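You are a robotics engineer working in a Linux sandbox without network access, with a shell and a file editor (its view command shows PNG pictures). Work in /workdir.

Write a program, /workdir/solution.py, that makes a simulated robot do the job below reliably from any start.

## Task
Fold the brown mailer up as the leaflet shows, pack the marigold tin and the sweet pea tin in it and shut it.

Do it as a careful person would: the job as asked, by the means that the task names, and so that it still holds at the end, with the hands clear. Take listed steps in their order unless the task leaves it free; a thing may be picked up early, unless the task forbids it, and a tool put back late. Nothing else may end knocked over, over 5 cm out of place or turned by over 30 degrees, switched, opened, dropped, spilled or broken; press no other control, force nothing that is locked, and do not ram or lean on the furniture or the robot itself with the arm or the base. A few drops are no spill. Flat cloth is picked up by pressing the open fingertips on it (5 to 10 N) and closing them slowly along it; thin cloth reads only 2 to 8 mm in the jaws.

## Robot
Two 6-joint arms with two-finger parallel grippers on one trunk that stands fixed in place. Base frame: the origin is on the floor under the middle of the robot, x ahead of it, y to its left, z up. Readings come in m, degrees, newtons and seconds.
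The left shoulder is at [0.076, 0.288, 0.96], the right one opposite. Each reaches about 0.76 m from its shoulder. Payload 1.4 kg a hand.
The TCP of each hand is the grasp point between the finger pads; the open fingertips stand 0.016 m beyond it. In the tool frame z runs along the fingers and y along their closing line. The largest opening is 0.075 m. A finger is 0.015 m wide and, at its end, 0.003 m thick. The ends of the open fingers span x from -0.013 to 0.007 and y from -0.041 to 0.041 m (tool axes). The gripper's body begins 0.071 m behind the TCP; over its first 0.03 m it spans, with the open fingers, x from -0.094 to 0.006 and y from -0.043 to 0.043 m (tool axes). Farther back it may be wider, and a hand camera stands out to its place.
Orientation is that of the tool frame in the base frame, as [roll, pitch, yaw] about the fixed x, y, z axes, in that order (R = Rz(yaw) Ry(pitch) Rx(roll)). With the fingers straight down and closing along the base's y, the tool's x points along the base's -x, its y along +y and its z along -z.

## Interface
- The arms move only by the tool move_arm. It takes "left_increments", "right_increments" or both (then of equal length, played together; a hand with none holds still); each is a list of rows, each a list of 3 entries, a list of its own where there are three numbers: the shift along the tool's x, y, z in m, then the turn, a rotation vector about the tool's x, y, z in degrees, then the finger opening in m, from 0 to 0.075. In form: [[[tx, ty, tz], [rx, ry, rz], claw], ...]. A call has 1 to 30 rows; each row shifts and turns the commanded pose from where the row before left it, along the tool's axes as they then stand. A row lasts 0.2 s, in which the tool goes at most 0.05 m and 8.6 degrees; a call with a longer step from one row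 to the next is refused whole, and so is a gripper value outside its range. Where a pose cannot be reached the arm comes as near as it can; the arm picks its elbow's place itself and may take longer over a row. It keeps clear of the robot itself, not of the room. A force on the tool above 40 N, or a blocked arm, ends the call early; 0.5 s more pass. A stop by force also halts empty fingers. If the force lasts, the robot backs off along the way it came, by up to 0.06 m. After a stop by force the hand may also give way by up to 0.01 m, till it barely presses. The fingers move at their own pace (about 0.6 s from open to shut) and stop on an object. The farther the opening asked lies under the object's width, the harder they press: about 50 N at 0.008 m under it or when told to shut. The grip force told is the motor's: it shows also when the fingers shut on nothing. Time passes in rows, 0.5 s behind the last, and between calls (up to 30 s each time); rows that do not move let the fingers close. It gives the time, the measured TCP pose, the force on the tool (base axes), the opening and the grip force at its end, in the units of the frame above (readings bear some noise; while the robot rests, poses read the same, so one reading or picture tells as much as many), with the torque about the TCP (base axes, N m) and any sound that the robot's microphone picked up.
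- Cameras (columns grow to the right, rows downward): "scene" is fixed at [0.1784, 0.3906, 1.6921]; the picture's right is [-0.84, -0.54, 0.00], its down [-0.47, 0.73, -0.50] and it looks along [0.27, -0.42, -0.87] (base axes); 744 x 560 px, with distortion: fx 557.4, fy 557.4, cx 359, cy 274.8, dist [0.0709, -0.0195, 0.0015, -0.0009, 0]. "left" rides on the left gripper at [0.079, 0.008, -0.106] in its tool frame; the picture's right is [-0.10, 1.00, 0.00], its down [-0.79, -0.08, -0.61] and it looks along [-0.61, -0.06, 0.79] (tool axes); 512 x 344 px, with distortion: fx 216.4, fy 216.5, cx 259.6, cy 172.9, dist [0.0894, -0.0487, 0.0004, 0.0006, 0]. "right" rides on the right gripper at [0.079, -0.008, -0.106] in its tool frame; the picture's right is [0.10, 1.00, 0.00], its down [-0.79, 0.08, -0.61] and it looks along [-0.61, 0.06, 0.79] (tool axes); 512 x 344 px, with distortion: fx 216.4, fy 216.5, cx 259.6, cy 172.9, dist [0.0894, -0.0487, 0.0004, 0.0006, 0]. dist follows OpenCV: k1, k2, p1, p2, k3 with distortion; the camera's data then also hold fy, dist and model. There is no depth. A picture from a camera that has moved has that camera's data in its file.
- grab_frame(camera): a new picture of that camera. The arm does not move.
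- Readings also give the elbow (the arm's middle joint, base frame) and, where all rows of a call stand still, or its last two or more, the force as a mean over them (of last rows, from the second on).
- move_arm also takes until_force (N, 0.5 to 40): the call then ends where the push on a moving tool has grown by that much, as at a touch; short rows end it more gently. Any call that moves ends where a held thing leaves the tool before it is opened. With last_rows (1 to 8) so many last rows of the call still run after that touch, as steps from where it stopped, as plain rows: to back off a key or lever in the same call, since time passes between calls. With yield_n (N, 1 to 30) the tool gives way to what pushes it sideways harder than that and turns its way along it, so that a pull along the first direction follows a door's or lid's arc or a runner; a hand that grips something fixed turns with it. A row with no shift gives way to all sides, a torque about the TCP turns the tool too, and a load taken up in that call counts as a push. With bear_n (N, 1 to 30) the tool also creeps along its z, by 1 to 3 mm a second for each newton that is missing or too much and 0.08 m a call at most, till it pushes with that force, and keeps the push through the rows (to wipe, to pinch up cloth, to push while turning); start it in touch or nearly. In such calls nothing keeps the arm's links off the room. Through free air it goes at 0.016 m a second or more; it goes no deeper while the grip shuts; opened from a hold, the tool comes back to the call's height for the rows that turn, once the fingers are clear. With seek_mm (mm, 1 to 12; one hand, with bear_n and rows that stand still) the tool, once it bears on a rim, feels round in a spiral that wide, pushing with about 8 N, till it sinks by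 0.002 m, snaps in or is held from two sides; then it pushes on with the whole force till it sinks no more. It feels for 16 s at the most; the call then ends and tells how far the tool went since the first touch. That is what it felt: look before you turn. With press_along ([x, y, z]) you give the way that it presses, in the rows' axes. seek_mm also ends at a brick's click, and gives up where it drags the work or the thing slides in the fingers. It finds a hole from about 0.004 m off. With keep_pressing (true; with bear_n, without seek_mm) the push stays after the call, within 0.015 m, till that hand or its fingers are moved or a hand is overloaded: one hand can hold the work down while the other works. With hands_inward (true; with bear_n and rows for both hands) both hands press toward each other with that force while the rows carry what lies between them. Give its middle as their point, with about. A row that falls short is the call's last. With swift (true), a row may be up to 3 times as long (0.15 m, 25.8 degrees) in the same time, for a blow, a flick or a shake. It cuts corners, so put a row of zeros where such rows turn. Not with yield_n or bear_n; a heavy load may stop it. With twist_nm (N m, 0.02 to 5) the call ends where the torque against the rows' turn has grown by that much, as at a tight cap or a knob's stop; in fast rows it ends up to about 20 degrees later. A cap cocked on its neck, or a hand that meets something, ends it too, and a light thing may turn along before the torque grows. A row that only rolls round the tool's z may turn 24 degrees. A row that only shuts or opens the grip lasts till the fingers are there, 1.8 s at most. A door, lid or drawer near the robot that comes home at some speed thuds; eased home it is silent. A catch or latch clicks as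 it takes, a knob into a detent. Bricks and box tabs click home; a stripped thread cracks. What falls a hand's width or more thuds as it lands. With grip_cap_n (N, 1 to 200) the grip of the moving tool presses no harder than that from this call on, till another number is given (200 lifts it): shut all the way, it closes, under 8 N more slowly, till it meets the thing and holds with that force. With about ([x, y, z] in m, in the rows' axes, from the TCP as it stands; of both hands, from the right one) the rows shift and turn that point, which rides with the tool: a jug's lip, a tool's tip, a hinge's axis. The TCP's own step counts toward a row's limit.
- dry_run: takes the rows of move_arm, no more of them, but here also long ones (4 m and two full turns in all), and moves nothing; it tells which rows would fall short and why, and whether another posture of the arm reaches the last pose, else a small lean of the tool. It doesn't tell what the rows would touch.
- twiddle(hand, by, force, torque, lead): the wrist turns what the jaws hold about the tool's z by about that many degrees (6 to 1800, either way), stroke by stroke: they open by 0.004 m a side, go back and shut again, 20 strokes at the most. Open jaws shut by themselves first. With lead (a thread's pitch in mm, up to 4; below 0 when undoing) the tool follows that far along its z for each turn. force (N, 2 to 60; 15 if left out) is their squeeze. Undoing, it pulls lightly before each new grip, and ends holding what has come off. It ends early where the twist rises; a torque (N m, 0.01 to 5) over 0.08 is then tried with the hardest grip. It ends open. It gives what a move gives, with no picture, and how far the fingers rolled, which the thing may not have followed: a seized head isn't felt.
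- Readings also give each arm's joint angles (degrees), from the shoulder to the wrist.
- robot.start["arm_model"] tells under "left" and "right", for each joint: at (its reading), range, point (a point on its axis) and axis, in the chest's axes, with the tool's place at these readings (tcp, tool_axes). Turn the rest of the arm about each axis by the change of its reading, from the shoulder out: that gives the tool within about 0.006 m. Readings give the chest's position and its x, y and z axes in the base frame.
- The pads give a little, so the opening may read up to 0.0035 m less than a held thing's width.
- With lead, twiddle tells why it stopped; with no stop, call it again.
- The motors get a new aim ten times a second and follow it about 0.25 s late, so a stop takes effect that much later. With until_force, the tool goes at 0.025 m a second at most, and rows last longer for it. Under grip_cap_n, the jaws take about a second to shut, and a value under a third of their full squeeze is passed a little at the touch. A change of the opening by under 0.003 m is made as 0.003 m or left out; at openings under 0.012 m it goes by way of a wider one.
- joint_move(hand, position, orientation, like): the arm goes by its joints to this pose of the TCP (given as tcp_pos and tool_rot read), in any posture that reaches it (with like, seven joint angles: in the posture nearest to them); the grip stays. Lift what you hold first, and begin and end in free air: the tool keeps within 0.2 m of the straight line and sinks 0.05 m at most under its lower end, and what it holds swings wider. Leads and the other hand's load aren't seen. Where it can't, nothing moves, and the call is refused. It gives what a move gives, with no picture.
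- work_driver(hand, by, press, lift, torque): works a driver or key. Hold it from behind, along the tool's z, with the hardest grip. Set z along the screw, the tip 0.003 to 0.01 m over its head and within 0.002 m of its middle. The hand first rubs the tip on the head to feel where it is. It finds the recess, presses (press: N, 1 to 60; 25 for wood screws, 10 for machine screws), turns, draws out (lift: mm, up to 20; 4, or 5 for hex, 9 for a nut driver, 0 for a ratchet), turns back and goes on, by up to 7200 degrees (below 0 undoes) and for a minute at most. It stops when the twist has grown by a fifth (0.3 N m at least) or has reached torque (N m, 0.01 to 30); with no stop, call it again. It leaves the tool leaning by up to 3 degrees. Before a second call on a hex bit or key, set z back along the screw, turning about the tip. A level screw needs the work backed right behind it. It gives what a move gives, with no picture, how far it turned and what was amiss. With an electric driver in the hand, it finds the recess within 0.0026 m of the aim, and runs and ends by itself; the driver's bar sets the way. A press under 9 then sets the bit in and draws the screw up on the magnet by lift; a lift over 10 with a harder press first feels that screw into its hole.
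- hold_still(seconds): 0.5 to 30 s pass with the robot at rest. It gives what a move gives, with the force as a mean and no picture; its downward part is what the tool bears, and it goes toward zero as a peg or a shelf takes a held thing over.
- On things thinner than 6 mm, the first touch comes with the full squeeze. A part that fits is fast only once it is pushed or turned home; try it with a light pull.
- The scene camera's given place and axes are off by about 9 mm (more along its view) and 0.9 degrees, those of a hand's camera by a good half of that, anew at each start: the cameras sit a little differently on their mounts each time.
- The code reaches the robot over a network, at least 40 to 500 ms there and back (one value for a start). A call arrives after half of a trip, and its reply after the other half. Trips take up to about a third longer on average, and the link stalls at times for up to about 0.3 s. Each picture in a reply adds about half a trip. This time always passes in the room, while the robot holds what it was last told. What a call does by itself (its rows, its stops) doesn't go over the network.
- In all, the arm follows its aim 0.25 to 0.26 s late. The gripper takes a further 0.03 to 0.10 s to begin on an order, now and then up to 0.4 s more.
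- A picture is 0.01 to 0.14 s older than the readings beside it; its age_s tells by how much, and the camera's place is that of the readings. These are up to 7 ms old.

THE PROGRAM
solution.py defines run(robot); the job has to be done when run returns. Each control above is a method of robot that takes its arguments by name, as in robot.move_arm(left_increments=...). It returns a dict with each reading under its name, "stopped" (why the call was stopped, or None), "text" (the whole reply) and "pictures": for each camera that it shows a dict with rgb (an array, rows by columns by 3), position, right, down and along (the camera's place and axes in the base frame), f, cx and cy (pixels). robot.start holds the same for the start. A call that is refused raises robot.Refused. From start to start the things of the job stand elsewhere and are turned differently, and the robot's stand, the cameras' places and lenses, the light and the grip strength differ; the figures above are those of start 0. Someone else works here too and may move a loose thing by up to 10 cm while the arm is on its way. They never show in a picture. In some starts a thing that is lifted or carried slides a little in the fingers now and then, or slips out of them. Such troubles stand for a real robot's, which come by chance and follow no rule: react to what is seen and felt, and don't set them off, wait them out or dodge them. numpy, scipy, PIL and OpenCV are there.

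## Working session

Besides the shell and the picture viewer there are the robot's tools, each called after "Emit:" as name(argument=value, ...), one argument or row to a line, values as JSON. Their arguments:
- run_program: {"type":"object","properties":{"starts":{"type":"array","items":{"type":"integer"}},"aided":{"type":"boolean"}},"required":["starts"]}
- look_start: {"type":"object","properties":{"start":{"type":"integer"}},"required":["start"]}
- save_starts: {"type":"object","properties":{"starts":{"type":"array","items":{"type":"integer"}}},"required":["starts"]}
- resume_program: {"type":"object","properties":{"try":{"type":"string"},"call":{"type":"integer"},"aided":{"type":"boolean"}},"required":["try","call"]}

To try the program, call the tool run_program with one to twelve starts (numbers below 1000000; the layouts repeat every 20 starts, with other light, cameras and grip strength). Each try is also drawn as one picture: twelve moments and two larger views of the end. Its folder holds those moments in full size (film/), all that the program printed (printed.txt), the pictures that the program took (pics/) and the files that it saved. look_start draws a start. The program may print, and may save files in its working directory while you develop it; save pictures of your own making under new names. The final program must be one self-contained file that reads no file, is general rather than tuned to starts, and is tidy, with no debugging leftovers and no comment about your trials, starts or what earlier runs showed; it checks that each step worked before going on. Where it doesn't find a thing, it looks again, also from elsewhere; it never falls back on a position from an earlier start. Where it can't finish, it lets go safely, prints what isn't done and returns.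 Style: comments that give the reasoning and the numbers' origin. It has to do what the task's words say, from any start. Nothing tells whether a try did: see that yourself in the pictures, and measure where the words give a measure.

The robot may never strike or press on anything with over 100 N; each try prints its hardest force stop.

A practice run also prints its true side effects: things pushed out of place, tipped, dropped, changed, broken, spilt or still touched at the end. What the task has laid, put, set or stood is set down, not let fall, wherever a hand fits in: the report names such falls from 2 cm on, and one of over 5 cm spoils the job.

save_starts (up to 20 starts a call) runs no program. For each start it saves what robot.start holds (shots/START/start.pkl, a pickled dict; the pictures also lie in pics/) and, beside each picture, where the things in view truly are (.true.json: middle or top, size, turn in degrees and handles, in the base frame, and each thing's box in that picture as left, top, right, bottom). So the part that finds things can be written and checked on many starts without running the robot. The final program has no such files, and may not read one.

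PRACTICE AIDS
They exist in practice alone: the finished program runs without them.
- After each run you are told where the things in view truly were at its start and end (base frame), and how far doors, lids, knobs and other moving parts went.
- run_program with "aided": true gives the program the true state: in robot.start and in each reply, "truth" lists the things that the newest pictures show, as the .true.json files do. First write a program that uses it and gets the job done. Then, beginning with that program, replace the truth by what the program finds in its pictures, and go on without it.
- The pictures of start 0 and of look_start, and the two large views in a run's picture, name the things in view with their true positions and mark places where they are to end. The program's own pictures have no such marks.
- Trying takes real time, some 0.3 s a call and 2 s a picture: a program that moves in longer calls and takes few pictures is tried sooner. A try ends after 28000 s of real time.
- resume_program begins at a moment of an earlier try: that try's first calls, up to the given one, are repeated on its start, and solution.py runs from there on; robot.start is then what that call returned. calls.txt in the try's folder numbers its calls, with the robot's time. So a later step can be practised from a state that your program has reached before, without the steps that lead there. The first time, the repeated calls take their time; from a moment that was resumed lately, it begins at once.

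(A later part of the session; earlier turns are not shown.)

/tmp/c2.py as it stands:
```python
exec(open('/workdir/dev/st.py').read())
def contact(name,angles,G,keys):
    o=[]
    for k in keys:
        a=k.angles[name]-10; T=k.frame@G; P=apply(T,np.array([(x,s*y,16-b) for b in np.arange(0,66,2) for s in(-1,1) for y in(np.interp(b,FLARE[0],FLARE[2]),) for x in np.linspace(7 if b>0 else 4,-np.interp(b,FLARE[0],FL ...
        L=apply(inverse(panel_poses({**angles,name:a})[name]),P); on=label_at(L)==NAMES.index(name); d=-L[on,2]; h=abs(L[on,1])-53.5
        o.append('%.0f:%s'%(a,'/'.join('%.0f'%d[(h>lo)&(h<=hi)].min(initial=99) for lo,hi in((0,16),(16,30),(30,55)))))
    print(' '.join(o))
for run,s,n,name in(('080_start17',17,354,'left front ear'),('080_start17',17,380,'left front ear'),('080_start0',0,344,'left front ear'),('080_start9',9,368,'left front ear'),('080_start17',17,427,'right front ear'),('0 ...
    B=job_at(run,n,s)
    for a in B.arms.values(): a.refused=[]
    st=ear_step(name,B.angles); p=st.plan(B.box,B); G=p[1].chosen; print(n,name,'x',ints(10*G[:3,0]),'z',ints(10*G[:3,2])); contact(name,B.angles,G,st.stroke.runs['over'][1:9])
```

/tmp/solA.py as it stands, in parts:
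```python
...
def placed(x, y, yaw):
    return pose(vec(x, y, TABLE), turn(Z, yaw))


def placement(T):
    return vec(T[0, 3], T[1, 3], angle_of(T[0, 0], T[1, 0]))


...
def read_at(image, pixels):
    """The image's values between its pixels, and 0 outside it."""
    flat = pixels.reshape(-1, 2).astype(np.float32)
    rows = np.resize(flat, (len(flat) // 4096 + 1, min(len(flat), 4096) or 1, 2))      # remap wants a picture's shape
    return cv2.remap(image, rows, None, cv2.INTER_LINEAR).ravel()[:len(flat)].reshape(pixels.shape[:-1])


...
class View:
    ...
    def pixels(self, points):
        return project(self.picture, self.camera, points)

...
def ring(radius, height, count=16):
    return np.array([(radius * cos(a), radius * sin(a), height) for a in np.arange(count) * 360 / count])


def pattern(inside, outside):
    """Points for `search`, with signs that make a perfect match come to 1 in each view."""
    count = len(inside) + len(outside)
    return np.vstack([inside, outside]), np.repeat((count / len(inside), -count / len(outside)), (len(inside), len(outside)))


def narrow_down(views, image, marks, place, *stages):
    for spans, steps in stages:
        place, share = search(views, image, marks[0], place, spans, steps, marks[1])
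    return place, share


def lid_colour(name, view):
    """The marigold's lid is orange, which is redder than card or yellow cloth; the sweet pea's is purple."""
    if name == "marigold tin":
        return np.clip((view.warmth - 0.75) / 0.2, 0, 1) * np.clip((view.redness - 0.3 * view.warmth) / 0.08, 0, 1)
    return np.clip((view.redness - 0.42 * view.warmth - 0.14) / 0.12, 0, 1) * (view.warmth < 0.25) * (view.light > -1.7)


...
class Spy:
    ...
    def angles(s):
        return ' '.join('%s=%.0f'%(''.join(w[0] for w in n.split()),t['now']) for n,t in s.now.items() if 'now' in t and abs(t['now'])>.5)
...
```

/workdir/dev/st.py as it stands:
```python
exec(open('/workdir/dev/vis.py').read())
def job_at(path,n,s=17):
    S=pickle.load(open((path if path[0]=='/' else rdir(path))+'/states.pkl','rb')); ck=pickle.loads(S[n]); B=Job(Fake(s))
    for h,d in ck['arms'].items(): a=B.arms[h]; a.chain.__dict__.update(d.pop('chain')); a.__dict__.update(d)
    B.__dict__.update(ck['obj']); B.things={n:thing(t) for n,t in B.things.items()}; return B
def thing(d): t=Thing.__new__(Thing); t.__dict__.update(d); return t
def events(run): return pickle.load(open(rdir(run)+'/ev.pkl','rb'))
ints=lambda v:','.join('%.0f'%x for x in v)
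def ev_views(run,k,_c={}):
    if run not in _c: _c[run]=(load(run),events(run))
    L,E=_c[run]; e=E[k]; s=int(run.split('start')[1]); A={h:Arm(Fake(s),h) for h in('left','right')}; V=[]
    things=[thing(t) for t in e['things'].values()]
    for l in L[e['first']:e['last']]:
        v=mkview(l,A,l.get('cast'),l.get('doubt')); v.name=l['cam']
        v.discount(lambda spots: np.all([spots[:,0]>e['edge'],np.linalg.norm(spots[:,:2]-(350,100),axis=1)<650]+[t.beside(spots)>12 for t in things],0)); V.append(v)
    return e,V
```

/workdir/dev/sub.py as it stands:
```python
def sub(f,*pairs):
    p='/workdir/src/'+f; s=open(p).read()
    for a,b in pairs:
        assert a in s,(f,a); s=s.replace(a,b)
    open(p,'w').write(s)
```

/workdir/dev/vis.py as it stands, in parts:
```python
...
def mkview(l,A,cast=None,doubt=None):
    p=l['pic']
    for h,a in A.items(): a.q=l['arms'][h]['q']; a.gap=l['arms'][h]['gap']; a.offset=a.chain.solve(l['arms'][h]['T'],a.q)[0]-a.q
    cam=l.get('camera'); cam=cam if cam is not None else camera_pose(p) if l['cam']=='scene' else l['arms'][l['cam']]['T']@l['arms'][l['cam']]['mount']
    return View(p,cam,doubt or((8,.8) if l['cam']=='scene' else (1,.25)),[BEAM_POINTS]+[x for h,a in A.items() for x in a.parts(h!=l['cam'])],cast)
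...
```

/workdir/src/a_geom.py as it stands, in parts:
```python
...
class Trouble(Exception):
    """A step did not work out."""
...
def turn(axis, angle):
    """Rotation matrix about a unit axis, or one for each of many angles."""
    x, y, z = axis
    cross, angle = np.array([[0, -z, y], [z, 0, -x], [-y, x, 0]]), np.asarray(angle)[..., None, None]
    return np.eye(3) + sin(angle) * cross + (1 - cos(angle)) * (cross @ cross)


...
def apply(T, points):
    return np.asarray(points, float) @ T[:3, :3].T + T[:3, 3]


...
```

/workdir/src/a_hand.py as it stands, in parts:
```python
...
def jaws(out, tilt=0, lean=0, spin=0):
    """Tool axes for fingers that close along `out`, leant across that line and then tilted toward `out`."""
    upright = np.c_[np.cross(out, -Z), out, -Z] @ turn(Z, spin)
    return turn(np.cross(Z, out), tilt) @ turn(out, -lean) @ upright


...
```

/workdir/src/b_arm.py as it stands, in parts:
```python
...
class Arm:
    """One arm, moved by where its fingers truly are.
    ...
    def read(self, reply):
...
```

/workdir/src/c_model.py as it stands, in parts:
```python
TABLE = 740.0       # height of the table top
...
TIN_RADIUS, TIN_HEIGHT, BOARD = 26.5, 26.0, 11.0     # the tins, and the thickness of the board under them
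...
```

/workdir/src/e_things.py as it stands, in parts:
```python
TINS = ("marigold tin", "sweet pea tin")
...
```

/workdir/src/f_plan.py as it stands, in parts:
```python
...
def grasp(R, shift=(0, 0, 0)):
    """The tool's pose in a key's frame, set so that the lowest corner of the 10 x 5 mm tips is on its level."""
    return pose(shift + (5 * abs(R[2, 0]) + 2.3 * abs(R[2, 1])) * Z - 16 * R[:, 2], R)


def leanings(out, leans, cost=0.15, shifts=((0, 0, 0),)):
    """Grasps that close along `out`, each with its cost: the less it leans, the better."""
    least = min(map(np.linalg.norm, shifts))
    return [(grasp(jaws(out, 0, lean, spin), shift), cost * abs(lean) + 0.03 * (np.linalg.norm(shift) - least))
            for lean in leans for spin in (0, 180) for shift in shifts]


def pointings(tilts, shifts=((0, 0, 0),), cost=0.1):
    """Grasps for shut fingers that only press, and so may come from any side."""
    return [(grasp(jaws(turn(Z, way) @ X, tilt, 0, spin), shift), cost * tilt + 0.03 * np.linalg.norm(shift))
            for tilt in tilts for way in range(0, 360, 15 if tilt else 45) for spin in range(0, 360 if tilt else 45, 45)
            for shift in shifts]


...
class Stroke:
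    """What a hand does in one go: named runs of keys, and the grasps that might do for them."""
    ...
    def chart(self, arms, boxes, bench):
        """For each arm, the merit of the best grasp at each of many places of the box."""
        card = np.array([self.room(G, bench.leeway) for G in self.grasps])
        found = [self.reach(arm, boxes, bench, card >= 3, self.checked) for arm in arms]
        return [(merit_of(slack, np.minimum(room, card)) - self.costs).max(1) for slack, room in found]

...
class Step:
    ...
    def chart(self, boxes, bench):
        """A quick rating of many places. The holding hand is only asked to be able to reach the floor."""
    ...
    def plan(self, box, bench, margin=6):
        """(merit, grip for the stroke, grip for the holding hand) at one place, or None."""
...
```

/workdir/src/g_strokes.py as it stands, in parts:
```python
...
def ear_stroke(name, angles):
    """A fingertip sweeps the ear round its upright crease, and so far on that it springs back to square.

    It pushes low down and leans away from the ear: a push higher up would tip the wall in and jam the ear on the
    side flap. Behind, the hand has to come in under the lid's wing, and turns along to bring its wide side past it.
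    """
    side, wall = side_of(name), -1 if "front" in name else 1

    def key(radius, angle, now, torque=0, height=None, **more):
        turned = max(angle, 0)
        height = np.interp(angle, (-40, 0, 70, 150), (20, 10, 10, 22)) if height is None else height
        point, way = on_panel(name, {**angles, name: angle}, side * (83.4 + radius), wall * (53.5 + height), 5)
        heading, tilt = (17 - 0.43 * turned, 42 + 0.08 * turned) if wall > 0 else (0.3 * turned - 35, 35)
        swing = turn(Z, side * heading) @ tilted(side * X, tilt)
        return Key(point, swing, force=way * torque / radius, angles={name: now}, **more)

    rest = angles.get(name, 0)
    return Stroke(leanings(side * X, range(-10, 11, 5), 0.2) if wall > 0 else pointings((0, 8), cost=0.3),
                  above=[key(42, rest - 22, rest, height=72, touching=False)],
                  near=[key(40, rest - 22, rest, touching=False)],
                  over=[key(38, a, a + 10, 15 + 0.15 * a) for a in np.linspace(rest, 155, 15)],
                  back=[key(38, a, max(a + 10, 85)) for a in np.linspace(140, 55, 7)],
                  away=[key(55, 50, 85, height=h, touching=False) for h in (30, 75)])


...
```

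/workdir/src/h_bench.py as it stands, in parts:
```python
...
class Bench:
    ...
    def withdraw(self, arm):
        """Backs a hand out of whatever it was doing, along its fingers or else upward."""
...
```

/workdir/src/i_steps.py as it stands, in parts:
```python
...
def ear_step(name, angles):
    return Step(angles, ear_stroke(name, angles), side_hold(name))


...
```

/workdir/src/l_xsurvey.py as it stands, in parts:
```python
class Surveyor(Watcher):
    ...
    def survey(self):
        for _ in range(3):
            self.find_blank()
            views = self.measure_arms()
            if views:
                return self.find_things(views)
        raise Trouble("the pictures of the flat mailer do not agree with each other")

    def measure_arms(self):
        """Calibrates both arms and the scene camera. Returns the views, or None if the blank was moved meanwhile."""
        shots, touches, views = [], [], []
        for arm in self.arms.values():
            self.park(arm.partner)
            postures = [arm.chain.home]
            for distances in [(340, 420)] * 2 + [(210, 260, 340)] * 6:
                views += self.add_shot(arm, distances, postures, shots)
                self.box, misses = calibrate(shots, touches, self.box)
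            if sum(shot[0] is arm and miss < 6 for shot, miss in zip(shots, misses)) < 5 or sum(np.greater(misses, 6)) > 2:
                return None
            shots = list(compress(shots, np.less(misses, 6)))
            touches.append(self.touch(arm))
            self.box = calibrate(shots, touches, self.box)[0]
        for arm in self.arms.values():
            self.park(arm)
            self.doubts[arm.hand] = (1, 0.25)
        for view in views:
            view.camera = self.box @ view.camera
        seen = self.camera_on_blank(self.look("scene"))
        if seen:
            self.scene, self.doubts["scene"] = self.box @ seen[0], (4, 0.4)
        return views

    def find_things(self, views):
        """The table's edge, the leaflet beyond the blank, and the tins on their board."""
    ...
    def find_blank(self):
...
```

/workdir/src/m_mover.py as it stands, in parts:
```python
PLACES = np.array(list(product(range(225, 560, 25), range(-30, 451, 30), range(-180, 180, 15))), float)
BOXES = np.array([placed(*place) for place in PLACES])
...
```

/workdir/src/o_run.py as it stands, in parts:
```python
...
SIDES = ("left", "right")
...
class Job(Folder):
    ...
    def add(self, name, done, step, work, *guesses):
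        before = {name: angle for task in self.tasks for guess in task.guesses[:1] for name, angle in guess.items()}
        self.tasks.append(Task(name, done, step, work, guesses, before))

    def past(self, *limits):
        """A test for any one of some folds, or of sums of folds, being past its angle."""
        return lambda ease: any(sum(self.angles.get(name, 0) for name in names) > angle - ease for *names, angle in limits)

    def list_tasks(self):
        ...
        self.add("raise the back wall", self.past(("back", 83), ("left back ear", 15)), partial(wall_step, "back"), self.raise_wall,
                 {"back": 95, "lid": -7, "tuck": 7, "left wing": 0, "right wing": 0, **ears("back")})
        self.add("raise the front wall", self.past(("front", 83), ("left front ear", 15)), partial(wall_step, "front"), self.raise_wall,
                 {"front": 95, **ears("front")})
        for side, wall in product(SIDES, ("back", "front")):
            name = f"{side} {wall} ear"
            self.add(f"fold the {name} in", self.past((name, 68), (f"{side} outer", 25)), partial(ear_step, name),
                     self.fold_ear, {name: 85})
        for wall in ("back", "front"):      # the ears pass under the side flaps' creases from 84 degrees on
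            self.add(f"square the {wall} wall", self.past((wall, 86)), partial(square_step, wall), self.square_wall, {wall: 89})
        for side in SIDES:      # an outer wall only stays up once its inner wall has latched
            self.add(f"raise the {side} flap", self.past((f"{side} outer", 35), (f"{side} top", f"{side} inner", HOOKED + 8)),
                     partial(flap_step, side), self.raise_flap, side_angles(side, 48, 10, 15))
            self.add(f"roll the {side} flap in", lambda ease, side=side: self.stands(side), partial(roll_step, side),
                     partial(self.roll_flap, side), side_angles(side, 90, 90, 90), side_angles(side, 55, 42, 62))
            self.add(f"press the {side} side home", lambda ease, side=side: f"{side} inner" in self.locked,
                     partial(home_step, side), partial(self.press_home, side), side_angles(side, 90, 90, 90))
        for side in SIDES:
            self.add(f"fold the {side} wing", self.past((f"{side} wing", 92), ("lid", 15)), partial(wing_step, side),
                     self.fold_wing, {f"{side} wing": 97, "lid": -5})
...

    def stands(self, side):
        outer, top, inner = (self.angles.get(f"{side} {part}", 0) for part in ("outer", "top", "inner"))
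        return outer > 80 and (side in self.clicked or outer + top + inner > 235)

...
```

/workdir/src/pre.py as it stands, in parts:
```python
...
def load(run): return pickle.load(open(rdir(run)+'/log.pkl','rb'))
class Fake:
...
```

```bash
cd /workdir; cat /tmp/c4.py; echo; cat /tmp/c3.py | tail -15
```

```text
exec(open('/tmp/c3.py').read().split('for H0,RATE')[0].replace("T0 + 0.08 * turned","T0 + TR * turned").replace("leanings(side * X, range(-10, 11, 5), 0.2)","[(grasp(turn(Z,side*s)@jaws(-side*Y,0,0,0) if 0 else np.c_[side*cos(s)*X+sin(s)*Y,np.cross(-Z,side*cos(s)*X+sin(s)*Y),-Z]),0) for s in SP]"))
B=job_at('080_start17',354,17); name='left front ear'; HT=(20,8,16,22); END=162
for a in B.arms.values(): a.refused=[]
for H0,RATE,T0,TR in((35,.3,33,0),(45,.35,30,0),(50,.4,28,0)):
  for s in(0,45,90,120,150,180):
    SP=[s]; S=ear_step(name,B.angles); st=S.stroke; G=st.grasps[0]; c=S.chart(BOXES,B) if st.room(G,0)>=3 else np.zeros(len(PLACES))-99
    print(H0,s,'room %.0f'%st.room(G,0),'best %.0f'%c.max(),(c>0).sum(),end=' '); contact(name,B.angles,G,st.runs['over'][3:8:2]+st.runs['over'][10::4])

        return Key(point, swing, force=way * torque / radius, angles={name: now}, **more)
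    rest = angles.get(name, 0)
    return Stroke(leanings(side * X, range(-10, 11, 5), 0.2),
                  above=[key(42, rest - 22, rest, height=72, touching=False)],
                  near=[key(40, rest - 22, rest, touching=False)],
                  over=[key(38, a, a + 10, 15 + 0.15 * a) for a in np.linspace(rest, END, 15)],
                  back=[key(38, a, max(a + 10, 85)) for a in np.linspace(END-15, 55, 7)],
                  away=[key(55, 50, 85, height=h, touching=False) for h in (30, 75)])
HT=(20,8,16,22); END=165
for H0,RATE,T0,cases in[(*x,((354,'left front ear'),(427,'right front ear'))) for x in((17,.43,42),(30,.4,36),(35,.35,36))]+[(17,.43,42,((403,'right back ear'),))]:
  for n,name in cases:
    B=job_at('080_start17',n,17)
    for a in B.arms.values(): a.refused=[]
    st=ear_step(name,B.angles); c=st.chart(BOXES,B); p=st.plan(B.box,B); print(H0,RATE,T0,name,'here',p and round(p[0]),'best %.0f'%c.max(),'n>0',(c>0).sum(),'yaws',ints(np.unique(PLACES[c>0,2])))
    if p and n!=427: contact(name,B.angles,p[1].chosen,st.stroke.runs['over'][2::2])
```

```bash
cd /workdir; head -14 /tmp/c3.py; sed -n 265,294p src/b_arm.py; cat mockall.sh; cat dev/mockck.py
```

```text
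exec(open('/tmp/c2.py').read().split('for run,s,n,name')[0])
def ear_stroke(name, angles):
    side, wall = side_of(name), -1 if "front" in name else 1
    def key(radius, angle, now, torque=0, height=None, **more):
        turned = max(angle, 0)
        height = np.interp(angle, (-40, 0, 70, 150), HT) if height is None else height
        point, way = on_panel(name, {**angles, name: angle}, side * (83.4 + radius), wall * (53.5 + height), 5)
        heading, tilt = wall*(H0 - RATE * turned), T0 + 0.08 * turned
        swing = turn(Z, side * heading) @ tilted(side * X, tilt)
        return Key(point, swing, force=way * torque / radius, angles={name: now}, **more)
    rest = angles.get(name, 0)
    return Stroke(leanings(side * X, range(-10, 11, 5), 0.2),
                  above=[key(42, rest - 22, rest, height=72, touching=False)],
                  near=[key(40, rest - 22, rest, touching=False)],
            angles = Rotation.from_matrix(T[:3, :3]).as_euler("xyz", degrees=True)
            self.read(self.robot.joint_move(hand=self.hand, position=(T[:3, 3] / 1000).tolist(),
                                            orientation=angles.tolist(), like=np.insert(self.aim, 2, 0).tolist()))
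            self.take_command(T)
            self.unsure = False

    def learn(self, before):
        """After a move through free air, what a joint trails its command by is its dead band."""
        lag = self.chain.solve(self.command, self.q)[0] - self.q
        for k in np.nonzero((self.q - before) * self.way > 0.1)[0]:
            self.adapt(k, 0.6 * (lag[k] - self.lead[int(self.way[k])][k]))

    def adapt(self, joint, change):
        """Friction and sag account for 1.2 degrees at most; more would mean that the hand has met something."""
        lead = self.lead[int(self.way[joint])]
        lead[joint] = np.clip(lead[joint] + change, -1.2, 1.2)

    def settle(self, tolerance=0.8):
        """In free air, leads the joints that are still off the rest of their way."""
        for _ in range(4):
            miss = difference(self.pose(), self.goal())
            if np.linalg.norm(miss[:3]) < tolerance and np.linalg.norm(miss[3:]) < tolerance / 2:
                return
            off = self.aim - self.q
            self.way = np.where(abs(off) > 0.04, np.sign(off), 0)
            self.send([(self.command_for(self.aim, self.push), self.opening)], {})
            for k in np.nonzero(self.way)[0]:
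                self.adapt(k, 0.8 * (self.aim[k] - self.q[k]))


#!/bin/bash
# usage: mockall.sh solfile starts...
S=$1; shift; export OMP_NUM_THREADS=1 OPENBLAS_NUM_THREADS=1 SOL=$S
printf '%s\n' "$@" | xargs -P2 -I{} sh -c 'python3 /workdir/dev/mockbot.py {} 2>&1 | tr "\n" " " | cut -c1-330; echo' > /tmp/mockall.txt 2>&1
# runs a resumed experiment on the kinematic mock
import sys; sys.argv=[sys.argv[0]]+sys.argv[1:]
src=open('/workdir/dev/mockbot.py').read().split("if __name__")[0]; exec(src)
ck=pickle.loads(zlib.decompress(base64.b64decode(CK))); M=Mock(int(sys.argv[1])); M.tr.update({k if k.startswith('brown') or 'now' not in v else 'brown mailer '+k:v for k,v in ck['truth'].items()})
for h,d in ck['arms'].items(): M.T[h],M.q[h]=d['command'],d['aim']; M.op[h]=d['opening']/1e3
M.box,M.angles=ck['obj']['box'],dict(ck['obj']['angles']); run(M); print(open('story.txt').read()[-int(sys.argv[2]):])
```

```bash
cd /workdir; cat > /tmp/e1.py <<'EOF'
exec(open('/workdir/dev/sub.py').read())
sub('g_strokes.py',
('''    It pushes low down and leans away from the ear: a push higher up would tip the wall in and jam the ear on the
    side flap. Behind, the hand has to come in under the lid's wing, and turns along to bring its wide side past it.
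''','''    It pushes low down, leans away from the ear and keeps the fingers' flare from its top edge: a push higher up would tip
    the wall in and jam the ear on the side flap. Behind, the hand has to come in under the lid's wing, and turns along
    to bring its wide side past it.
'''),
('(20, 10, 10, 22)','(20, 8, 16, 22)'),
('(0.3 * turned - 35, 35)','(0.3 * turned - 35, 33 + 0.0 * turned)'),
('''    return Stroke(leanings(side * X, range(-10, 11, 5), 0.2) if wall > 0 else pointings((0, 8), cost=0.3),
''','''    flare_away = [(grasp(jaws(turn(Z, -side * spin) @ (side * Y))), 0.1 * spin) for spin in (0, 15, 30)]
    return Stroke(leanings(side * X, range(-10, 11, 5), 0.2) if wall > 0 else flare_away,
'''),
('np.linspace(rest, 155, 15)','np.linspace(rest, 163, 15)'),
('np.linspace(140, 55, 7)','np.linspace(148, 55, 7)'),
('33 + 0.0 * turned','33'))
EOF
python3 /tmp/e1.py; cat > /tmp/c5.py <<'EOF'
exec(open('/tmp/c2.py').read().split('for run,s,n,name')[0])
for run,s,n,name in(('080_start17',17,354,'left front ear'),('080_start17',17,403,'right back ear'),('080_start17',17,427,'right front ear'),('080_start0',0,344,'left front ear')):
    B=job_at(run,n,s)
    for a in B.arms.values(): a.refused=[]
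    S=ear_step(name,B.angles); c=S.chart(BOXES,B); p=S.plan(B.box,B); print(n,name,ints(placement(B.box)),'here',p and (round(p[0]),p[1].arm.hand),'best %.0f'%c.max(),(c>0).sum(),'yaws',ints(np.unique(PLACES[c>0,2])))
    k=np.argsort(-c)[:12]; print('  plans',[(lambda q:q and round(q[0]))(S.plan(BOXES[i],B)) for i in k])
    for G in S.stroke.grasps[:3] if 'front' in name else [p[1].chosen] if p else []: contact(name,B.angles,G,S.stroke.runs['over'][2::2])
EOF
python3 /tmp/c5.py
```

```text
354 left front ear 376,29,-90 here None best 12 76 yaws -135,-120,-105,-90,-45,30
  plans [12, 12, 12, 12, 12, 12, 12, 12, 12, 12, 12, 12]
-8:0/0/1 20:-1/0/4 49:1/-1/6 77:7/0/5 106:9/-0/3 134:99/-0/2 163:99/1/1
-8:-1/-1/1 20:-1/-0/5 49:1/-0/7 77:6/-0/5 106:10/-0/4 134:99/1/2 163:99/2/3
-8:-2/-1/6 20:-1/0/7 49:2/-0/6 77:6/-0/5 106:10/1/4 134:99/2/3 163:99/2/4
403 right back ear 389,26,-98 here (11, 'right') best 11 93 yaws -180,-165,-150,-120,-105,-90,165
  plans [11, 11, 11, 11, 11, 11, 11, 10, 10, 10, 10, 10]
-9:-2/-2/-3 20:-2/-1/7 48:1/-0/10 77:4/1/11 106:99/3/13 134:99/3/10 163:99/2/7
427 right front ear 388,27,-98 here None best 8 40 yaws -135,-120,-105,-90,-45,90,105,120
  plans [10, None, 7, None, 6, 7, 6, 7, None, 5, 6, None]
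-9:-0/-0/-1 20:-1/-1/3 49:1/-1/5 77:7/0/5 106:9/-0/4 134:99/0/2 163:99/1/2
-9:-1/-1/-1 20:-1/-1/3 49:1/-1/6 77:5/-0/5 106:10/0/4 134:99/1/3 163:99/2/3
-9:-2/-2/4 20:-1/-0/5 49:1/-1/5 77:6/-0/4 106:10/1/4 134:99/2/5 163:99/2/5
344 left front ear 352,59,-90 here None best 12 74 yaws -135,-120,-105,-90,30
  plans [12, 12, 12, 12, 12, 12, 12, 12, 12, 12, 10, 12]
-8:0/1/2 20:-0/0/5 49:1/-0/6 77:7/0/6 106:9/-0/3 134:99/-0/2 163:99/0/1
-8:-1/-1/1 20:-1/-0/5 49:1/-0/7 77:6/-0/5 106:8/-0/3 134:99/1/2 163:99/2/3
-8:-2/-1/6 20:-1/-0/7 49:2/-0/6 77:6/-0/5 106:10/1/4 134:99/2/3 163:99/2/3
```

```bash
cd /workdir; cat > /tmp/e2.py <<'EOF'
exec(open('/workdir/dev/sub.py').read())
sub('g_strokes.py',('0.1 * spin) for spin in (0, 15, 30)]','abs(spin - 30) / 10) for spin in (15, 30, 45)]'))
sub('o_run.py',('''        for wall in ("back", "front"):      # the ears pass under the side flaps' creases from 84 degrees on
            self.add(f"square the {wall} wall", self.past((wall, 86)), partial(square_step, wall), self.square_wall, {wall: 89})
''','''        for wall in ("back", "front"):
            self.add(f"square the {wall} wall", lambda ease, wall=wall: self.square(wall), partial(square_step, wall),
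                     self.square_wall, {wall: 89})
'''),
('''    def stands(self, side):
''','''    def square(self, wall):
        """A side flap only rolls over the ears and latches if their wall stands at 86 degrees or more. Then it holds it."""
        return self.angles.get(wall, 0) > 86.5 - len(self.tried[f"square the {wall} wall"]) or any(map(self.stands, SIDES))

    def stands(self, side):
'''))
sub('l_xsurvey.py',('''        for _ in range(3):
            self.find_blank()
            views = self.measure_arms()
            if views:
                return self.find_things(views)
        raise Trouble("the pictures of the flat mailer do not agree with each other")
''','''        for _ in range(4):
            try:
                self.find_blank()
                return self.find_things(self.measure_arms())
            except Trouble as trouble:
                print(f"Looking again: {trouble}.")
            for arm in self.arms.values():
                self.withdraw(arm)
        raise Trouble("the things on the table could not be made out")
'''),
('"""Calibrates both arms and the scene camera. Returns the views, or None if the blank was moved meanwhile."""','"""Calibrates both arms and the scene camera, and returns the views. They disagree if the blank is moved meanwhile."""'),
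('''sum(np.greater(misses, 6)) > 2:
                return None
''','''sum(np.greater(misses, 6)) > 2:
                raise Trouble("the pictures of the flat mailer do not agree with each other")
'''))
EOF
python3 /tmp/e2.py; cat runs/080_start6*/story.txt | cut -c1-300; ls runs/080_start6*/ ; cat src/d_cam.py; cat dev/vis.py | head -40
```

```text
STOP the marigold tin is nowhere to be seen
calls.txt
ev.pkl
film
film.png
log.pkl
mov.pkl
pics
printed.txt
solution.py
states.pkl
story.txt
def camera_pose(picture):
    axes = np.c_[picture["right"], picture["down"], picture["along"]]
    return pose(1000 * np.array(picture["position"]), Rotation.from_matrix(axes).as_matrix())


def project(picture, camera, points):
    local = (np.asarray(points, float) - camera[:3, 3]) @ camera[:3, :3]
    depth = np.maximum(local[..., 2], 1)
    x, y = local[..., 0] / depth, local[..., 1] / depth
    k1, k2, p1, p2, k3 = picture["dist"]
    r2 = np.minimum(x * x + y * y, 2.2)       # beyond the picture's corners the polynomial would fold back
    radial = 1 + r2 * (k1 + r2 * (k2 + r2 * k3))
    xd = x * radial + 2 * p1 * x * y + p2 * (r2 + 2 * x * x)
    yd = y * radial + p1 * (r2 + 2 * y * y) + 2 * p2 * x * y
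    return np.stack([picture["f"] * xd + picture["cx"], picture["fy"] * yd + picture["cy"]], -1)


def read_at(image, pixels):
    """The image's values between its pixels, and 0 outside it."""
    flat = pixels.reshape(-1, 2).astype(np.float32)
    rows = np.resize(flat, (len(flat) // 4096 + 1, min(len(flat), 4096) or 1, 2))      # remap wants a picture's shape
    return cv2.remap(image, rows, None, cv2.INTER_LINEAR).ravel()[:len(flat)].reshape(pixels.shape[:-1])


def grid(xs, ys, z):
    return np.stack(np.broadcast_arrays(np.asarray(xs, float)[:, None], ys, z), -1)


class View:
    """A picture and its camera's pose. Colours are logarithms of ratios, which shadow and exposure leave alone,
    and count from the grey table's (the `cast`). Card is then 0.4 to 0.9 warmer than the table."""

    def __init__(self, picture, camera, doubt, robot_parts, cast=None):
        self.picture, self.camera, self.doubt = picture, camera, np.repeat(doubt, 3)
        red, green, blue = np.log(cv2.GaussianBlur(picture["rgb"].astype(np.float32), (0, 0), 0.6) + 8).transpose(2, 0, 1)
        self.light = (red + green + blue) / 3
        covered = self.cover(robot_parts)
        spots = self.pixels(grid(np.arange(230, 520, 6), np.arange(-300, 500, 6), TABLE))
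        spots = spots[read_at(1 - covered.astype(np.float32), spots) > 0.99]
        light, warmth, redness = (read_at(image, spots) for image in (self.light, red - blue, red - green))
        if cast is None:
            bright = light > np.median(light) - 0.3
            grey = bright & (abs(warmth - np.percentile(warmth[bright], 20)) < 0.1)
            cast = np.median(warmth[grey]), np.median(redness[grey])
        self.cast, self.warmth, self.redness = cast, red - blue - cast[0], red - green - cast[1]
        grey = abs(warmth - cast[0]) < 0.1
        table = np.percentile(light[grey], 70) if grey.sum() > 200 else np.percentile(self.light, 90)
        self.light -= table
        brown = (self.warmth > 0.3) & (self.light > -2)
        # Card only gets warmer than 0.7 in deep shade. The robot's dark parts are wider than a line of shadow.
        garish = (self.warmth > 0.55 - 0.55 * self.light) & (self.warmth > 0.75) | (abs(self.redness - 0.42 * self.warmth) > 0.2)
        odd = cv2.morphologyEx((garish | ~brown & (self.light < -0.75)).astype(np.uint8), cv2.MORPH_OPEN, np.ones((5, 5)))
        self.known = 1 - cv2.dilate((odd | covered & ~brown).astype(np.float32), np.ones((3, 3)))
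        self.card = np.clip(self.warmth / 0.21 - 1, -1, 1) * self.known     # 1 on card, -1 off it, 0 where one can't tell
        self.evidence = self.card

    def pixels(self, points):
        return project(self.picture, self.camera, points)

    def discount(self, bare):
        """Floor, wood and print may look like card, so its colour only counts in front of the bare table."""
        picture, (height, width) = self.picture, self.light.shape
        matrix = np.array([[picture["f"], 0, picture["cx"]], [0, picture["fy"], picture["cy"]], Z])
        pixels = grid(np.arange(1.5, height, 4), np.arange(1.5, width, 4), 0)[..., 1::-1]
        flat = cv2.undistortPoints(pixels.reshape(-1, 1, 2).copy(), matrix, np.array(picture["dist"]))[:, 0]
        rays = np.c_[flat, np.ones(len(flat))] @ self.camera[:3, :3].T
        spots = self.camera[:3, 3] + rays * (TABLE - self.camera[2, 3]) / np.minimum(rays[:, 2:], -1e-3)
        self.evidence = np.minimum(self.card, cv2.resize(bare(spots).reshape(pixels.shape[:2]).astype(np.float32), (width, height)))

    def cover(self, parts):
        """The pixels that these convex things cover, each given by points on it."""
        mask = np.zeros(self.light.shape, np.uint8)
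        for points in parts:
            points = points[(points - self.camera[:3, 3]) @ self.camera[:3, 2] > 12]
            if len(points) > 2:
                cv2.fillConvexPoly(mask, cv2.convexHull(np.clip(self.pixels(points), -3000, 3000).astype(np.int32)), 1)
        return mask > 0
exec(open('/workdir/src/pre.py').read()); import time
TN={'front':'front wall','back':'back wall','lid':'lid','tuck':'tuck flap'}
for s_ in('left','right'): TN.update({s_+' outer':s_+' outer wall',s_+' top':s_+' wall top',s_+' inner':s_+' inner wall',s_+' wing':s_+' lid wing',s_+' front ear':s_+' front ear',s_+' back ear':s_+' back ear'})
short=lambda n:''.join(w[0] for w in n.split())
def mkview(l,A,cast=None,doubt=None):
    p=l['pic']
    for h,a in A.items(): a.q=l['arms'][h]['q']; a.gap=l['arms'][h]['gap']; a.offset=a.chain.solve(l['arms'][h]['T'],a.q)[0]-a.q
    cam=l.get('camera'); cam=cam if cam is not None else camera_pose(p) if l['cam']=='scene' else l['arms'][l['cam']]['T']@l['arms'][l['cam']]['mount']
    return View(p,cam,doubt or((8,.8) if l['cam']=='scene' else (1,.25)),[BEAM_POINTS]+[x for h,a in A.items() for x in a.parts(h!=l['cam'])],cast)
def tstate(l):
    S=Spy.__new__(Spy); S.truth=l['truth']; S.now={n:l['truth'][n] for n in l['fresh']}
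    return S.box(),{n:l['truth'][t]['now'] for n,t in TN.items() if t in l['truth']}
def tint(v):
    im=v.picture['rgb'].astype(float)*.6; im[...,0]+=100*np.maximum(v.evidence,0); im[...,2]+=100*(1-v.known); return im.astype(np.uint8)
def overlay(v,S,crop=True,size=500):
    seen,slope,miss,clear,w=S.edges(v,2); at=v.pixels(S.points[seen]); im=v.picture['rgb']; H,Wd=im.shape[:2]; x0,y0,x1,y1=0,0,Wd,H
    if crop and len(at):
        c=(at.min(0)+at.max(0))/2; h=max(np.ptp(at[:,0])/2,np.ptp(at[:,1])*.72,50)+12; x0,x1,y0,y1=[int(x) for x in(max(c[0]-h,0),min(c[0]+h,Wd),max(c[1]-h*.7,0),min(c[1]+h*.7,H))]
    k=min(size/(x1-x0),size*.7/(y1-y0)); im=cv2.resize(im[y0:y1,x0:x1],None,fx=k,fy=k,interpolation=cv2.INTER_CUBIC); out=np.zeros((int(size*.7)+1,size+1,3),np.uint8); out[:im.shape[0],:im.shape[1]]=im
    for p,c in zip(at,clear): cv2.circle(out,tuple(np.round(((p-(x0,y0)+.5)*k-.5)*4).astype(int)),4,(0,255,0) if c>.4 else (255,0,255),-1,cv2.LINE_AA,2)
    return out
def diffs(S,box,A,lim=3): return ' '.join('%s%+.0f'%(short(n),S.angles.get(n,0)-A[n]) for n in A if abs(S.angles.get(n,0)-A[n])>lim)
```

```bash
cd /workdir; cat > /tmp/j.py <<'EOF'
exec(open('/workdir/dev/st.py').read())
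L=load('080_start6'); print(len(L),[l['cam'][0] for l in L]); t=L[-1]['truth']; print({n:(np.round(v['centre'],3).tolist()) for n,v in t.items() if 'centre' in v and 'mailer' not in n and 'now' not in v})
A={h:Arm(Fake(6),h) for h in('left','right')}; ims=[]
for l in L[-8:]:
    v=mkview(l,A,l.get('cast'),l.get('doubt')); c=1000*np.array(t['marigold tin']['centre']); px=v.pixels(ring(23,0)+(c[0],c[1],TABLE+BOARD+TIN_HEIGHT-2))
    print(l['cam'],ints(px.mean(0)),'w %.2f r %.2f l %.2f'%tuple(np.median(read_at(i,px)) for i in(v.warmth,v.redness,v.light)),np.round(v.cast,2),'col %.2f'%read_at(lid_colour('marigold tin',v),px).mean())
    ims.append(cv2.resize(l['pic']['rgb'],(400,280)))
cv2.imwrite('/tmp/a.png',np.vstack([np.hstack(ims[:4]),np.hstack(ims[4:])])[...,::-1])
EOF
python3 /tmp/j.py
```

```text
38 ['s', 'l', 's', 'l', 's', 'r', 's', 'r', 's', 'l', 'l', 'l', 'l', 'l', 'l', 'l', 'l', 'r', 'r', 'r', 'r', 'r', 'r', 'r', 'r', 's', 's', 'r', 'r', 'r', 'l', 'r', 'l', 'r', 'r', 'r', 'l', 'l']
{'marigold tin': [0.476, -0.135, 0.764], 'sweet pea tin': [0.551, -0.083, 0.764], 'seed tin board': [0.513, -0.109, 0.745], 'yellow t-shirt': [0.81, -0.256, 0.768]}
left 168,103 w 0.46 r 0.21 l -0.11 [-0.1 -0.1] col 0.17
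right 275,98 w 0.36 r 0.14 l -0.13 [-0. -0.] col 0.00
left -21,121 w 0.00 r 0.00 l 0.00 [-0.1 -0.1] col 0.00
right 246,81 w 0.38 r 0.16 l -0.04 [-0. -0.] col 0.04
right 270,91 w 0.37 r 0.14 l -0.14 [-0. -0.] col 0.00
right 234,-103 w 0.00 r 0.00 l 0.00 [-0. -0.] col 0.00
left 197,170 w 0.35 r 0.17 l -0.92 [-0.1 -0.1] col 0.12
left 148,264 w 0.03 r 0.03 l -1.27 [-0.1 -0.1] col 0.00
```

View /tmp/a.png

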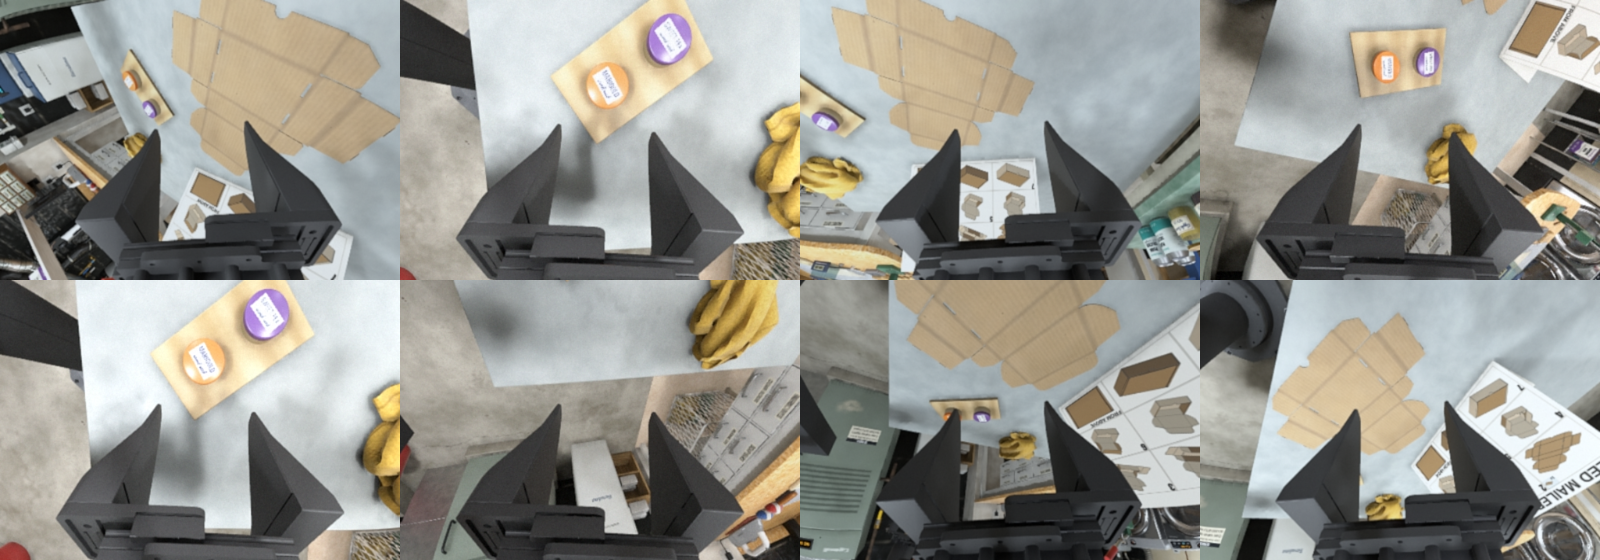

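```bash
cd /workdir; cat > /tmp/j.py <<'EOF'
exec(open('/workdir/dev/st.py').read())
import glob
# colour of the lids, the board and the t-shirt in all views that have them
rows=[]
for run in sorted(glob.glob('/workdir/runs/080_start*'))+sorted(glob.glob('/workdir/runs/07[0-9]_start*')):
    r=run.split('/')[-1]; s=int(r.split('start')[1].split('_')[0])
    try: L=load(r)
    except Exception: continue
    A={h:Arm(Fake(s),h) for h in('left','right')}; got={}
    for l in L[9:45]:
        t=l['truth']
        if 'marigold tin' not in l['fresh'] or 'camera' not in l: continue
        v=mkview(l,A,l.get('cast'),l.get('doubt'))
        for name in TINS:
            c=1000*np.array(t[name]['centre']); sc=(lambda v:np.clip(v.warmth-.3,0,1)*(v.redness>.3*v.warmth)) if name[0]=='m' else (lambda v:np.clip(v.redness-.42*v.warmth,0,.4))
            m=pattern(ring(23,35),ring(36,33)); p,sh=narrow_down([v],sc,m,(c[0],c[1],0),((30,30,0),(2,2,1)))
            px=v.pixels(ring(23,35,32)+(p[0],p[1],TABLE)); po=v.pixels(ring(40,11,32)+(p[0],p[1],TABLE))
            if read_at(np.ones(v.light.shape,np.float32),px).min()<1 or read_at(v.light,px).min()<-1.3 or np.ptp(px[:,0])<(14 if l['cam']=='scene' else 22): continue
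            got.setdefault((l['cam'][0],name[0]),[]).append([np.median(read_at(i,px)) for i in(v.warmth,v.redness,v.light)]+[np.median(read_at(v.warmth,po)),read_at(lid_colour(name,v),px).mean()])
    if got: print(r,'|'.join('%s%s '%k+' '.join('%.2f'%x for x in min(g,key=lambda x:x[4])) for k,g in sorted(got.items()) if k[1]=='m'),'|| s:',*['%.2f'%min(x[4] for x in g) for k,g in sorted(got.items()) if k[1]=='s'])
EOF
python3 /tmp/j.py
```

```text
080_start0 lm 0.90 0.45 -0.34 0.39 0.55|rm 1.02 0.49 -0.40 0.16 0.64|sm 0.89 0.45 -0.29 0.43 0.60 || s: 0.16 0.67 0.82
080_start12 lm 0.88 0.45 -0.26 0.37 0.54|rm 0.71 0.32 -0.18 0.35 0.24|sm 0.04 0.04 -0.95 0.04 0.00 || s: 0.00 0.60 0.00
080_start17 lm 0.00 0.02 -0.63 0.01 0.00|rm 1.21 0.54 -0.38 0.43 0.73|sm 1.31 0.58 -0.43 0.48 0.79 || s: 0.81 0.79 0.81
080_start19 lm 1.19 0.56 -0.58 0.46 0.75|rm 0.99 0.43 -0.24 0.38 0.72|sm 1.29 0.56 -0.29 0.43 0.81 || s: 0.01 0.92 0.89
080_start2 lm 0.48 0.18 -0.23 0.25 0.27|rm 0.98 0.46 -0.27 0.41 0.71|sm 1.06 0.51 -0.20 0.45 0.75 || s: 0.54 0.88 0.90
080_start6 rm 0.56 0.23 -0.25 0.34 0.01|sm 1.04 0.45 -0.36 0.39 0.73 || s: 0.82 0.83 0.79
080_start9 lm 0.08 0.05 -0.96 0.10 0.00|rm 1.06 0.47 -0.30 0.39 0.71|sm 0.74 0.38 -0.32 0.38 0.46 || s: 0.69 0.79 0.72
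072_start17 lm 0.76 0.39 -0.72 0.41 0.48|rm 0.40 0.15 -0.18 0.00 0.00|sm 1.33 0.59 -0.45 0.48 0.80 || s: 0.76 0.79 0.81
072_start9 lm 1.16 0.57 -0.63 0.03 0.65|rm 1.04 0.48 -0.31 0.40 0.69|sm 0.58 0.31 -0.31 0.39 0.45 || s: 0.00 0.79 0.72
074_start9 lm 0.03 0.03 -0.77 0.05 0.00|sm 0.91 0.47 -0.42 0.40 0.54 || s: 0.49 0.80
075_start9 sm 0.91 0.46 -0.44 0.39 0.51 || s: 0.80
076_start9 lm 0.00 0.02 -0.46 0.01 0.10|sm 0.93 0.47 -0.43 0.40 0.55 || s: 0.75 0.80
077_start9 lm 1.08 0.48 -0.42 0.42 0.65 || s: 0.79
078_start9 lm 0.00 0.02 -0.46 0.01 0.13 || s: 0.75
079_start17 lm 1.06 0.51 -0.75 0.42 0.73|rm 1.15 0.43 -0.37 0.43 0.69|sm 1.32 0.59 -0.43 0.48 0.80 || s: 0.80 0.79 0.81
079_start9 lm 0.09 0.06 -0.97 0.09 0.00|rm 1.05 0.48 -0.32 0.39 0.76|sm 0.79 0.40 -0.39 0.39 0.47 || s: 0.69 0.80 0.73
```

```bash
cd /workdir; cat > /tmp/j2.py <<'EOF'
exec(open('/workdir/dev/st.py').read())
import glob,sys
old=find_tin; oldc=lid_colour
def newc(name, view):
    if name == "marigold tin":
        return np.log(np.clip(view.warmth * np.clip((view.redness - 0.22 * view.warmth) / 0.06, 0, 1) / 0.3, 1, 4))
    return oldc(name,view)
def new(name, views, near, span, foot):
    marks = pattern(ring(23, foot + TIN_HEIGHT - 2), np.vstack([ring(38, foot + TIN_HEIGHT - 4,12),ring(6, foot + TIN_HEIGHT,8)]))
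    place, share = narrow_down(views, lambda view: newc(name, view), marks, (*near, 0), ((span, span, 0), (4, 4, 1)))
    marks = pattern(ring(24, foot + TIN_HEIGHT - 4, 40), ring(29, foot + TIN_HEIGHT - 4, 40))
    return narrow_down(views, lambda view: newc(name, view), marks, place, ((5, 5, 0), (0.5, 0.5, 1)))[0],share
out=[]
for r in sys.argv[2:]:
    s=int(r.split('start')[1].split('_')[0]); L=load(r); A={h:Arm(Fake(s),h) for h in('left','right')}
    for k,l in list(enumerate(L))[25:40]+list(enumerate(L))[-60::4]*(len(L)>150):
        t=l['truth']
        if 'camera' not in l: continue
        v=mkview(l,A,l.get('cast'),l.get('doubt'))
        for name in TINS:
            c=1000*np.array(t[name]['centre']); foot=BOARD*(c[2]>TABLE+19)
            if c[2]>TABLE+30: continue
            o=old(name,[v],(400,0),480,foot); p,sh=new(name,[v],(400,0),480,foot)
            out.append((r,k,l['cam'],name[0],name in l['fresh'],None if o is None else o[:2,3]-c[:2],p[:2]-c[:2],sh,foot))
pickle.dump(out,open(sys.argv[1],'wb'))
EOF
export OMP_NUM_THREADS=1; python3 /tmp/j2.py /tmp/ja.pkl 080_start6 080_start0 080_start12 080_start17 & python3 /tmp/j2.py /tmp/jb.pkl 080_start2 080_start9 080_start19 079_start17; wait
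python3 - <<'EOF'
import pickle,numpy as np
O=pickle.load(open('/tmp/ja.pkl','rb'))+pickle.load(open('/tmp/jb.pkl','rb')); n=np.linalg.norm
for t in 'ms':
    o=[x for x in O if x[3]==t]
    print(t,len(o),'old hit',sum(x[5] is not None and n(x[5])<25 for x in o),'false',sum(x[5] is not None and n(x[5])>=25 for x in o))
    print(' true shares',np.round(np.percentile([x[7] for x in o if n(x[6])<25],[0,5,10,25,50,90]),2),sum(n(x[6])<25 for x in o),'false',np.round(sorted(x[7] for x in o if n(x[6])>=25)[-12:],2))
    print(' old-new',np.round(np.percentile([n(x[5]-x[6]) for x in o if x[5] is not None and n(x[6])<25 and n(x[5])<25],[50,90,100]),1))
print([(x[1],x[2][0],round(x[7],2),round(n(x[6]))) for x in O if x[0]=='080_start6' and x[3]=='m'])
EOF
```

```text
m 178 old hit 71 false 11
 true shares [0.35 0.47 0.57 0.71 0.89 0.98] 79 false [0.47 0.48 0.48 0.5  0.54 0.54 0.56 0.58 0.58 0.63 0.66 0.67]
 old-new [ 1.4  6.3 23. ]
s 177 old hit 85 false 8
 true shares [0.13 0.33 0.44 0.62 0.79 0.89] 90 false [0.01 0.06 0.15 0.18 0.3  0.38 0.44 0.6  0.62 0.67 0.76 0.86]
 old-new [0. 0. 0.]
[(25, 's', np.float64(0.85), 12), (26, 's', np.float64(0.88), 8), (27, 'r', np.float64(0.63), 12), (28, 'r', np.float64(0.72), 14), (29, 'r', np.float64(0.5), 362), (30, 'l', np.float64(0.76), 9), (31, 'r', np.float64(0.63), 12), (32, 'l', np.float64(0.45), 261), (33, 'r', np.float64(0.96), 13), (34, 'r', np.float64(0.58), 403), (35, 'r', np.float64(0.47), 364), (36, 'l', np.float64(0.53), 7), (37, 'l', np.float64(0.31), 270)]
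```

```bash
cd /workdir; python3 - <<'EOF'
s=open('/tmp/j2.py').read()
s=s.replace("    return narrow_down(views, lambda view: newc(name, view), marks, place, ((5, 5, 0), (0.5, 0.5, 1)))[0],share",
"""    place=narrow_down(views, lambda view: newc(name, view), marks, place, ((5, 5, 0), (0.5, 0.5, 1)))[0]
    v=views[0]; im=newc(name,v); a,b,c=(np.median(read_at(im,v.pixels(apply(placed(*place),ring(r,foot+TIN_HEIGHT-2,24))))) for r in(22,38,6))
    return place,(share,a,b,c)""")
open('/tmp/j2.py','w').write(s)
EOF
export OMP_NUM_THREADS=1; python3 /tmp/j2.py /tmp/ja.pkl 080_start6 080_start0 080_start12 080_start17 & python3 /tmp/j2.py /tmp/jb.pkl 080_start2 080_start9 080_start19 079_start17; wait
python3 - <<'EOF'
import pickle,numpy as np
O=pickle.load(open('/tmp/ja.pkl','rb'))+pickle.load(open('/tmp/jb.pkl','rb')); n=np.linalg.norm
f=lambda x:min(x[7][0],x[7][1]-max(x[7][2:]))
for t in 'ms':
    o=[x for x in O if x[3]==t]
    print(t,'true',np.round(sorted(f(x) for x in o if n(x[6])<25)[:14],2))
    for x in sorted((x for x in o if n(x[6])>=25),key=f)[-7:]: print('  false',x[0][4:],x[1],x[2][0],x[4],round(n(x[6])),np.round(x[7],2),x[8])
print([(x[0][4:],x[1],round(n(x[5])),round(n(x[6]))) for x in O if x[3]=='m' and x[5] is not None and n(x[6])<25 and n(x[5]-x[6])>5 and n(x[5])<25])
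EOF
```

```text
m true [0.   0.   0.   0.   0.25 0.38 0.41 0.45 0.48 0.54 0.57 0.57 0.58 0.59]
  false start0 26 l True 171 [0.32 0.9  0.53 0.39] 11.0
  false start0 281 s False 596 [0.36 1.03 0.6  0.7 ] 0.0
  false start6 29 r True 362 [0.5  0.68 0.35 0.03] 11.0
  false start0 269 s False 502 [0.44 0.94 0.61 0.34] 0.0
  false start12 32 l True 230 [0.37 0.97 0.61 0.6 ] 11.0
  false start6 32 l True 261 [0.45 1.04 0.51 0.63] 11.0
  false start6 35 r True 364 [0.47 0.65 0.21 0.04] 11.0
s true [0.   0.   0.   0.   0.   0.   0.   0.   0.   0.02 0.02 0.1  0.21 0.25]
  false start17 170 l True 627 [0. 0. 0. 0.] 11.0
  false start17 174 l False 627 [0. 0. 0. 0.] 11.0
  false start19 26 l True 62 [0.62 0.99 0.   0.42] 11.0
  false start19 39 l True 45 [0.6  0.96 0.   0.3 ] 11.0
  false start2 26 l True 38 [0.67 0.91 0.   0.01] 11.0
  false start17 238 r True 28 [0.76 0.86 0.   0.  ] 11.0
  false start17 246 r True 26 [0.86 1.   0.   0.  ] 11.0
[('start0', 237, 9, 8), ('start17', 238, 24, 17), ('start17', 242, 13, 9), ('start17', 258, 14, 8), ('start2', 28, 2, 15), ('start9', 28, 4, 22), ('start9', 166, 3, 18), ('start17', 38, 21, 16), ('start17', 150, 11, 20)]
```

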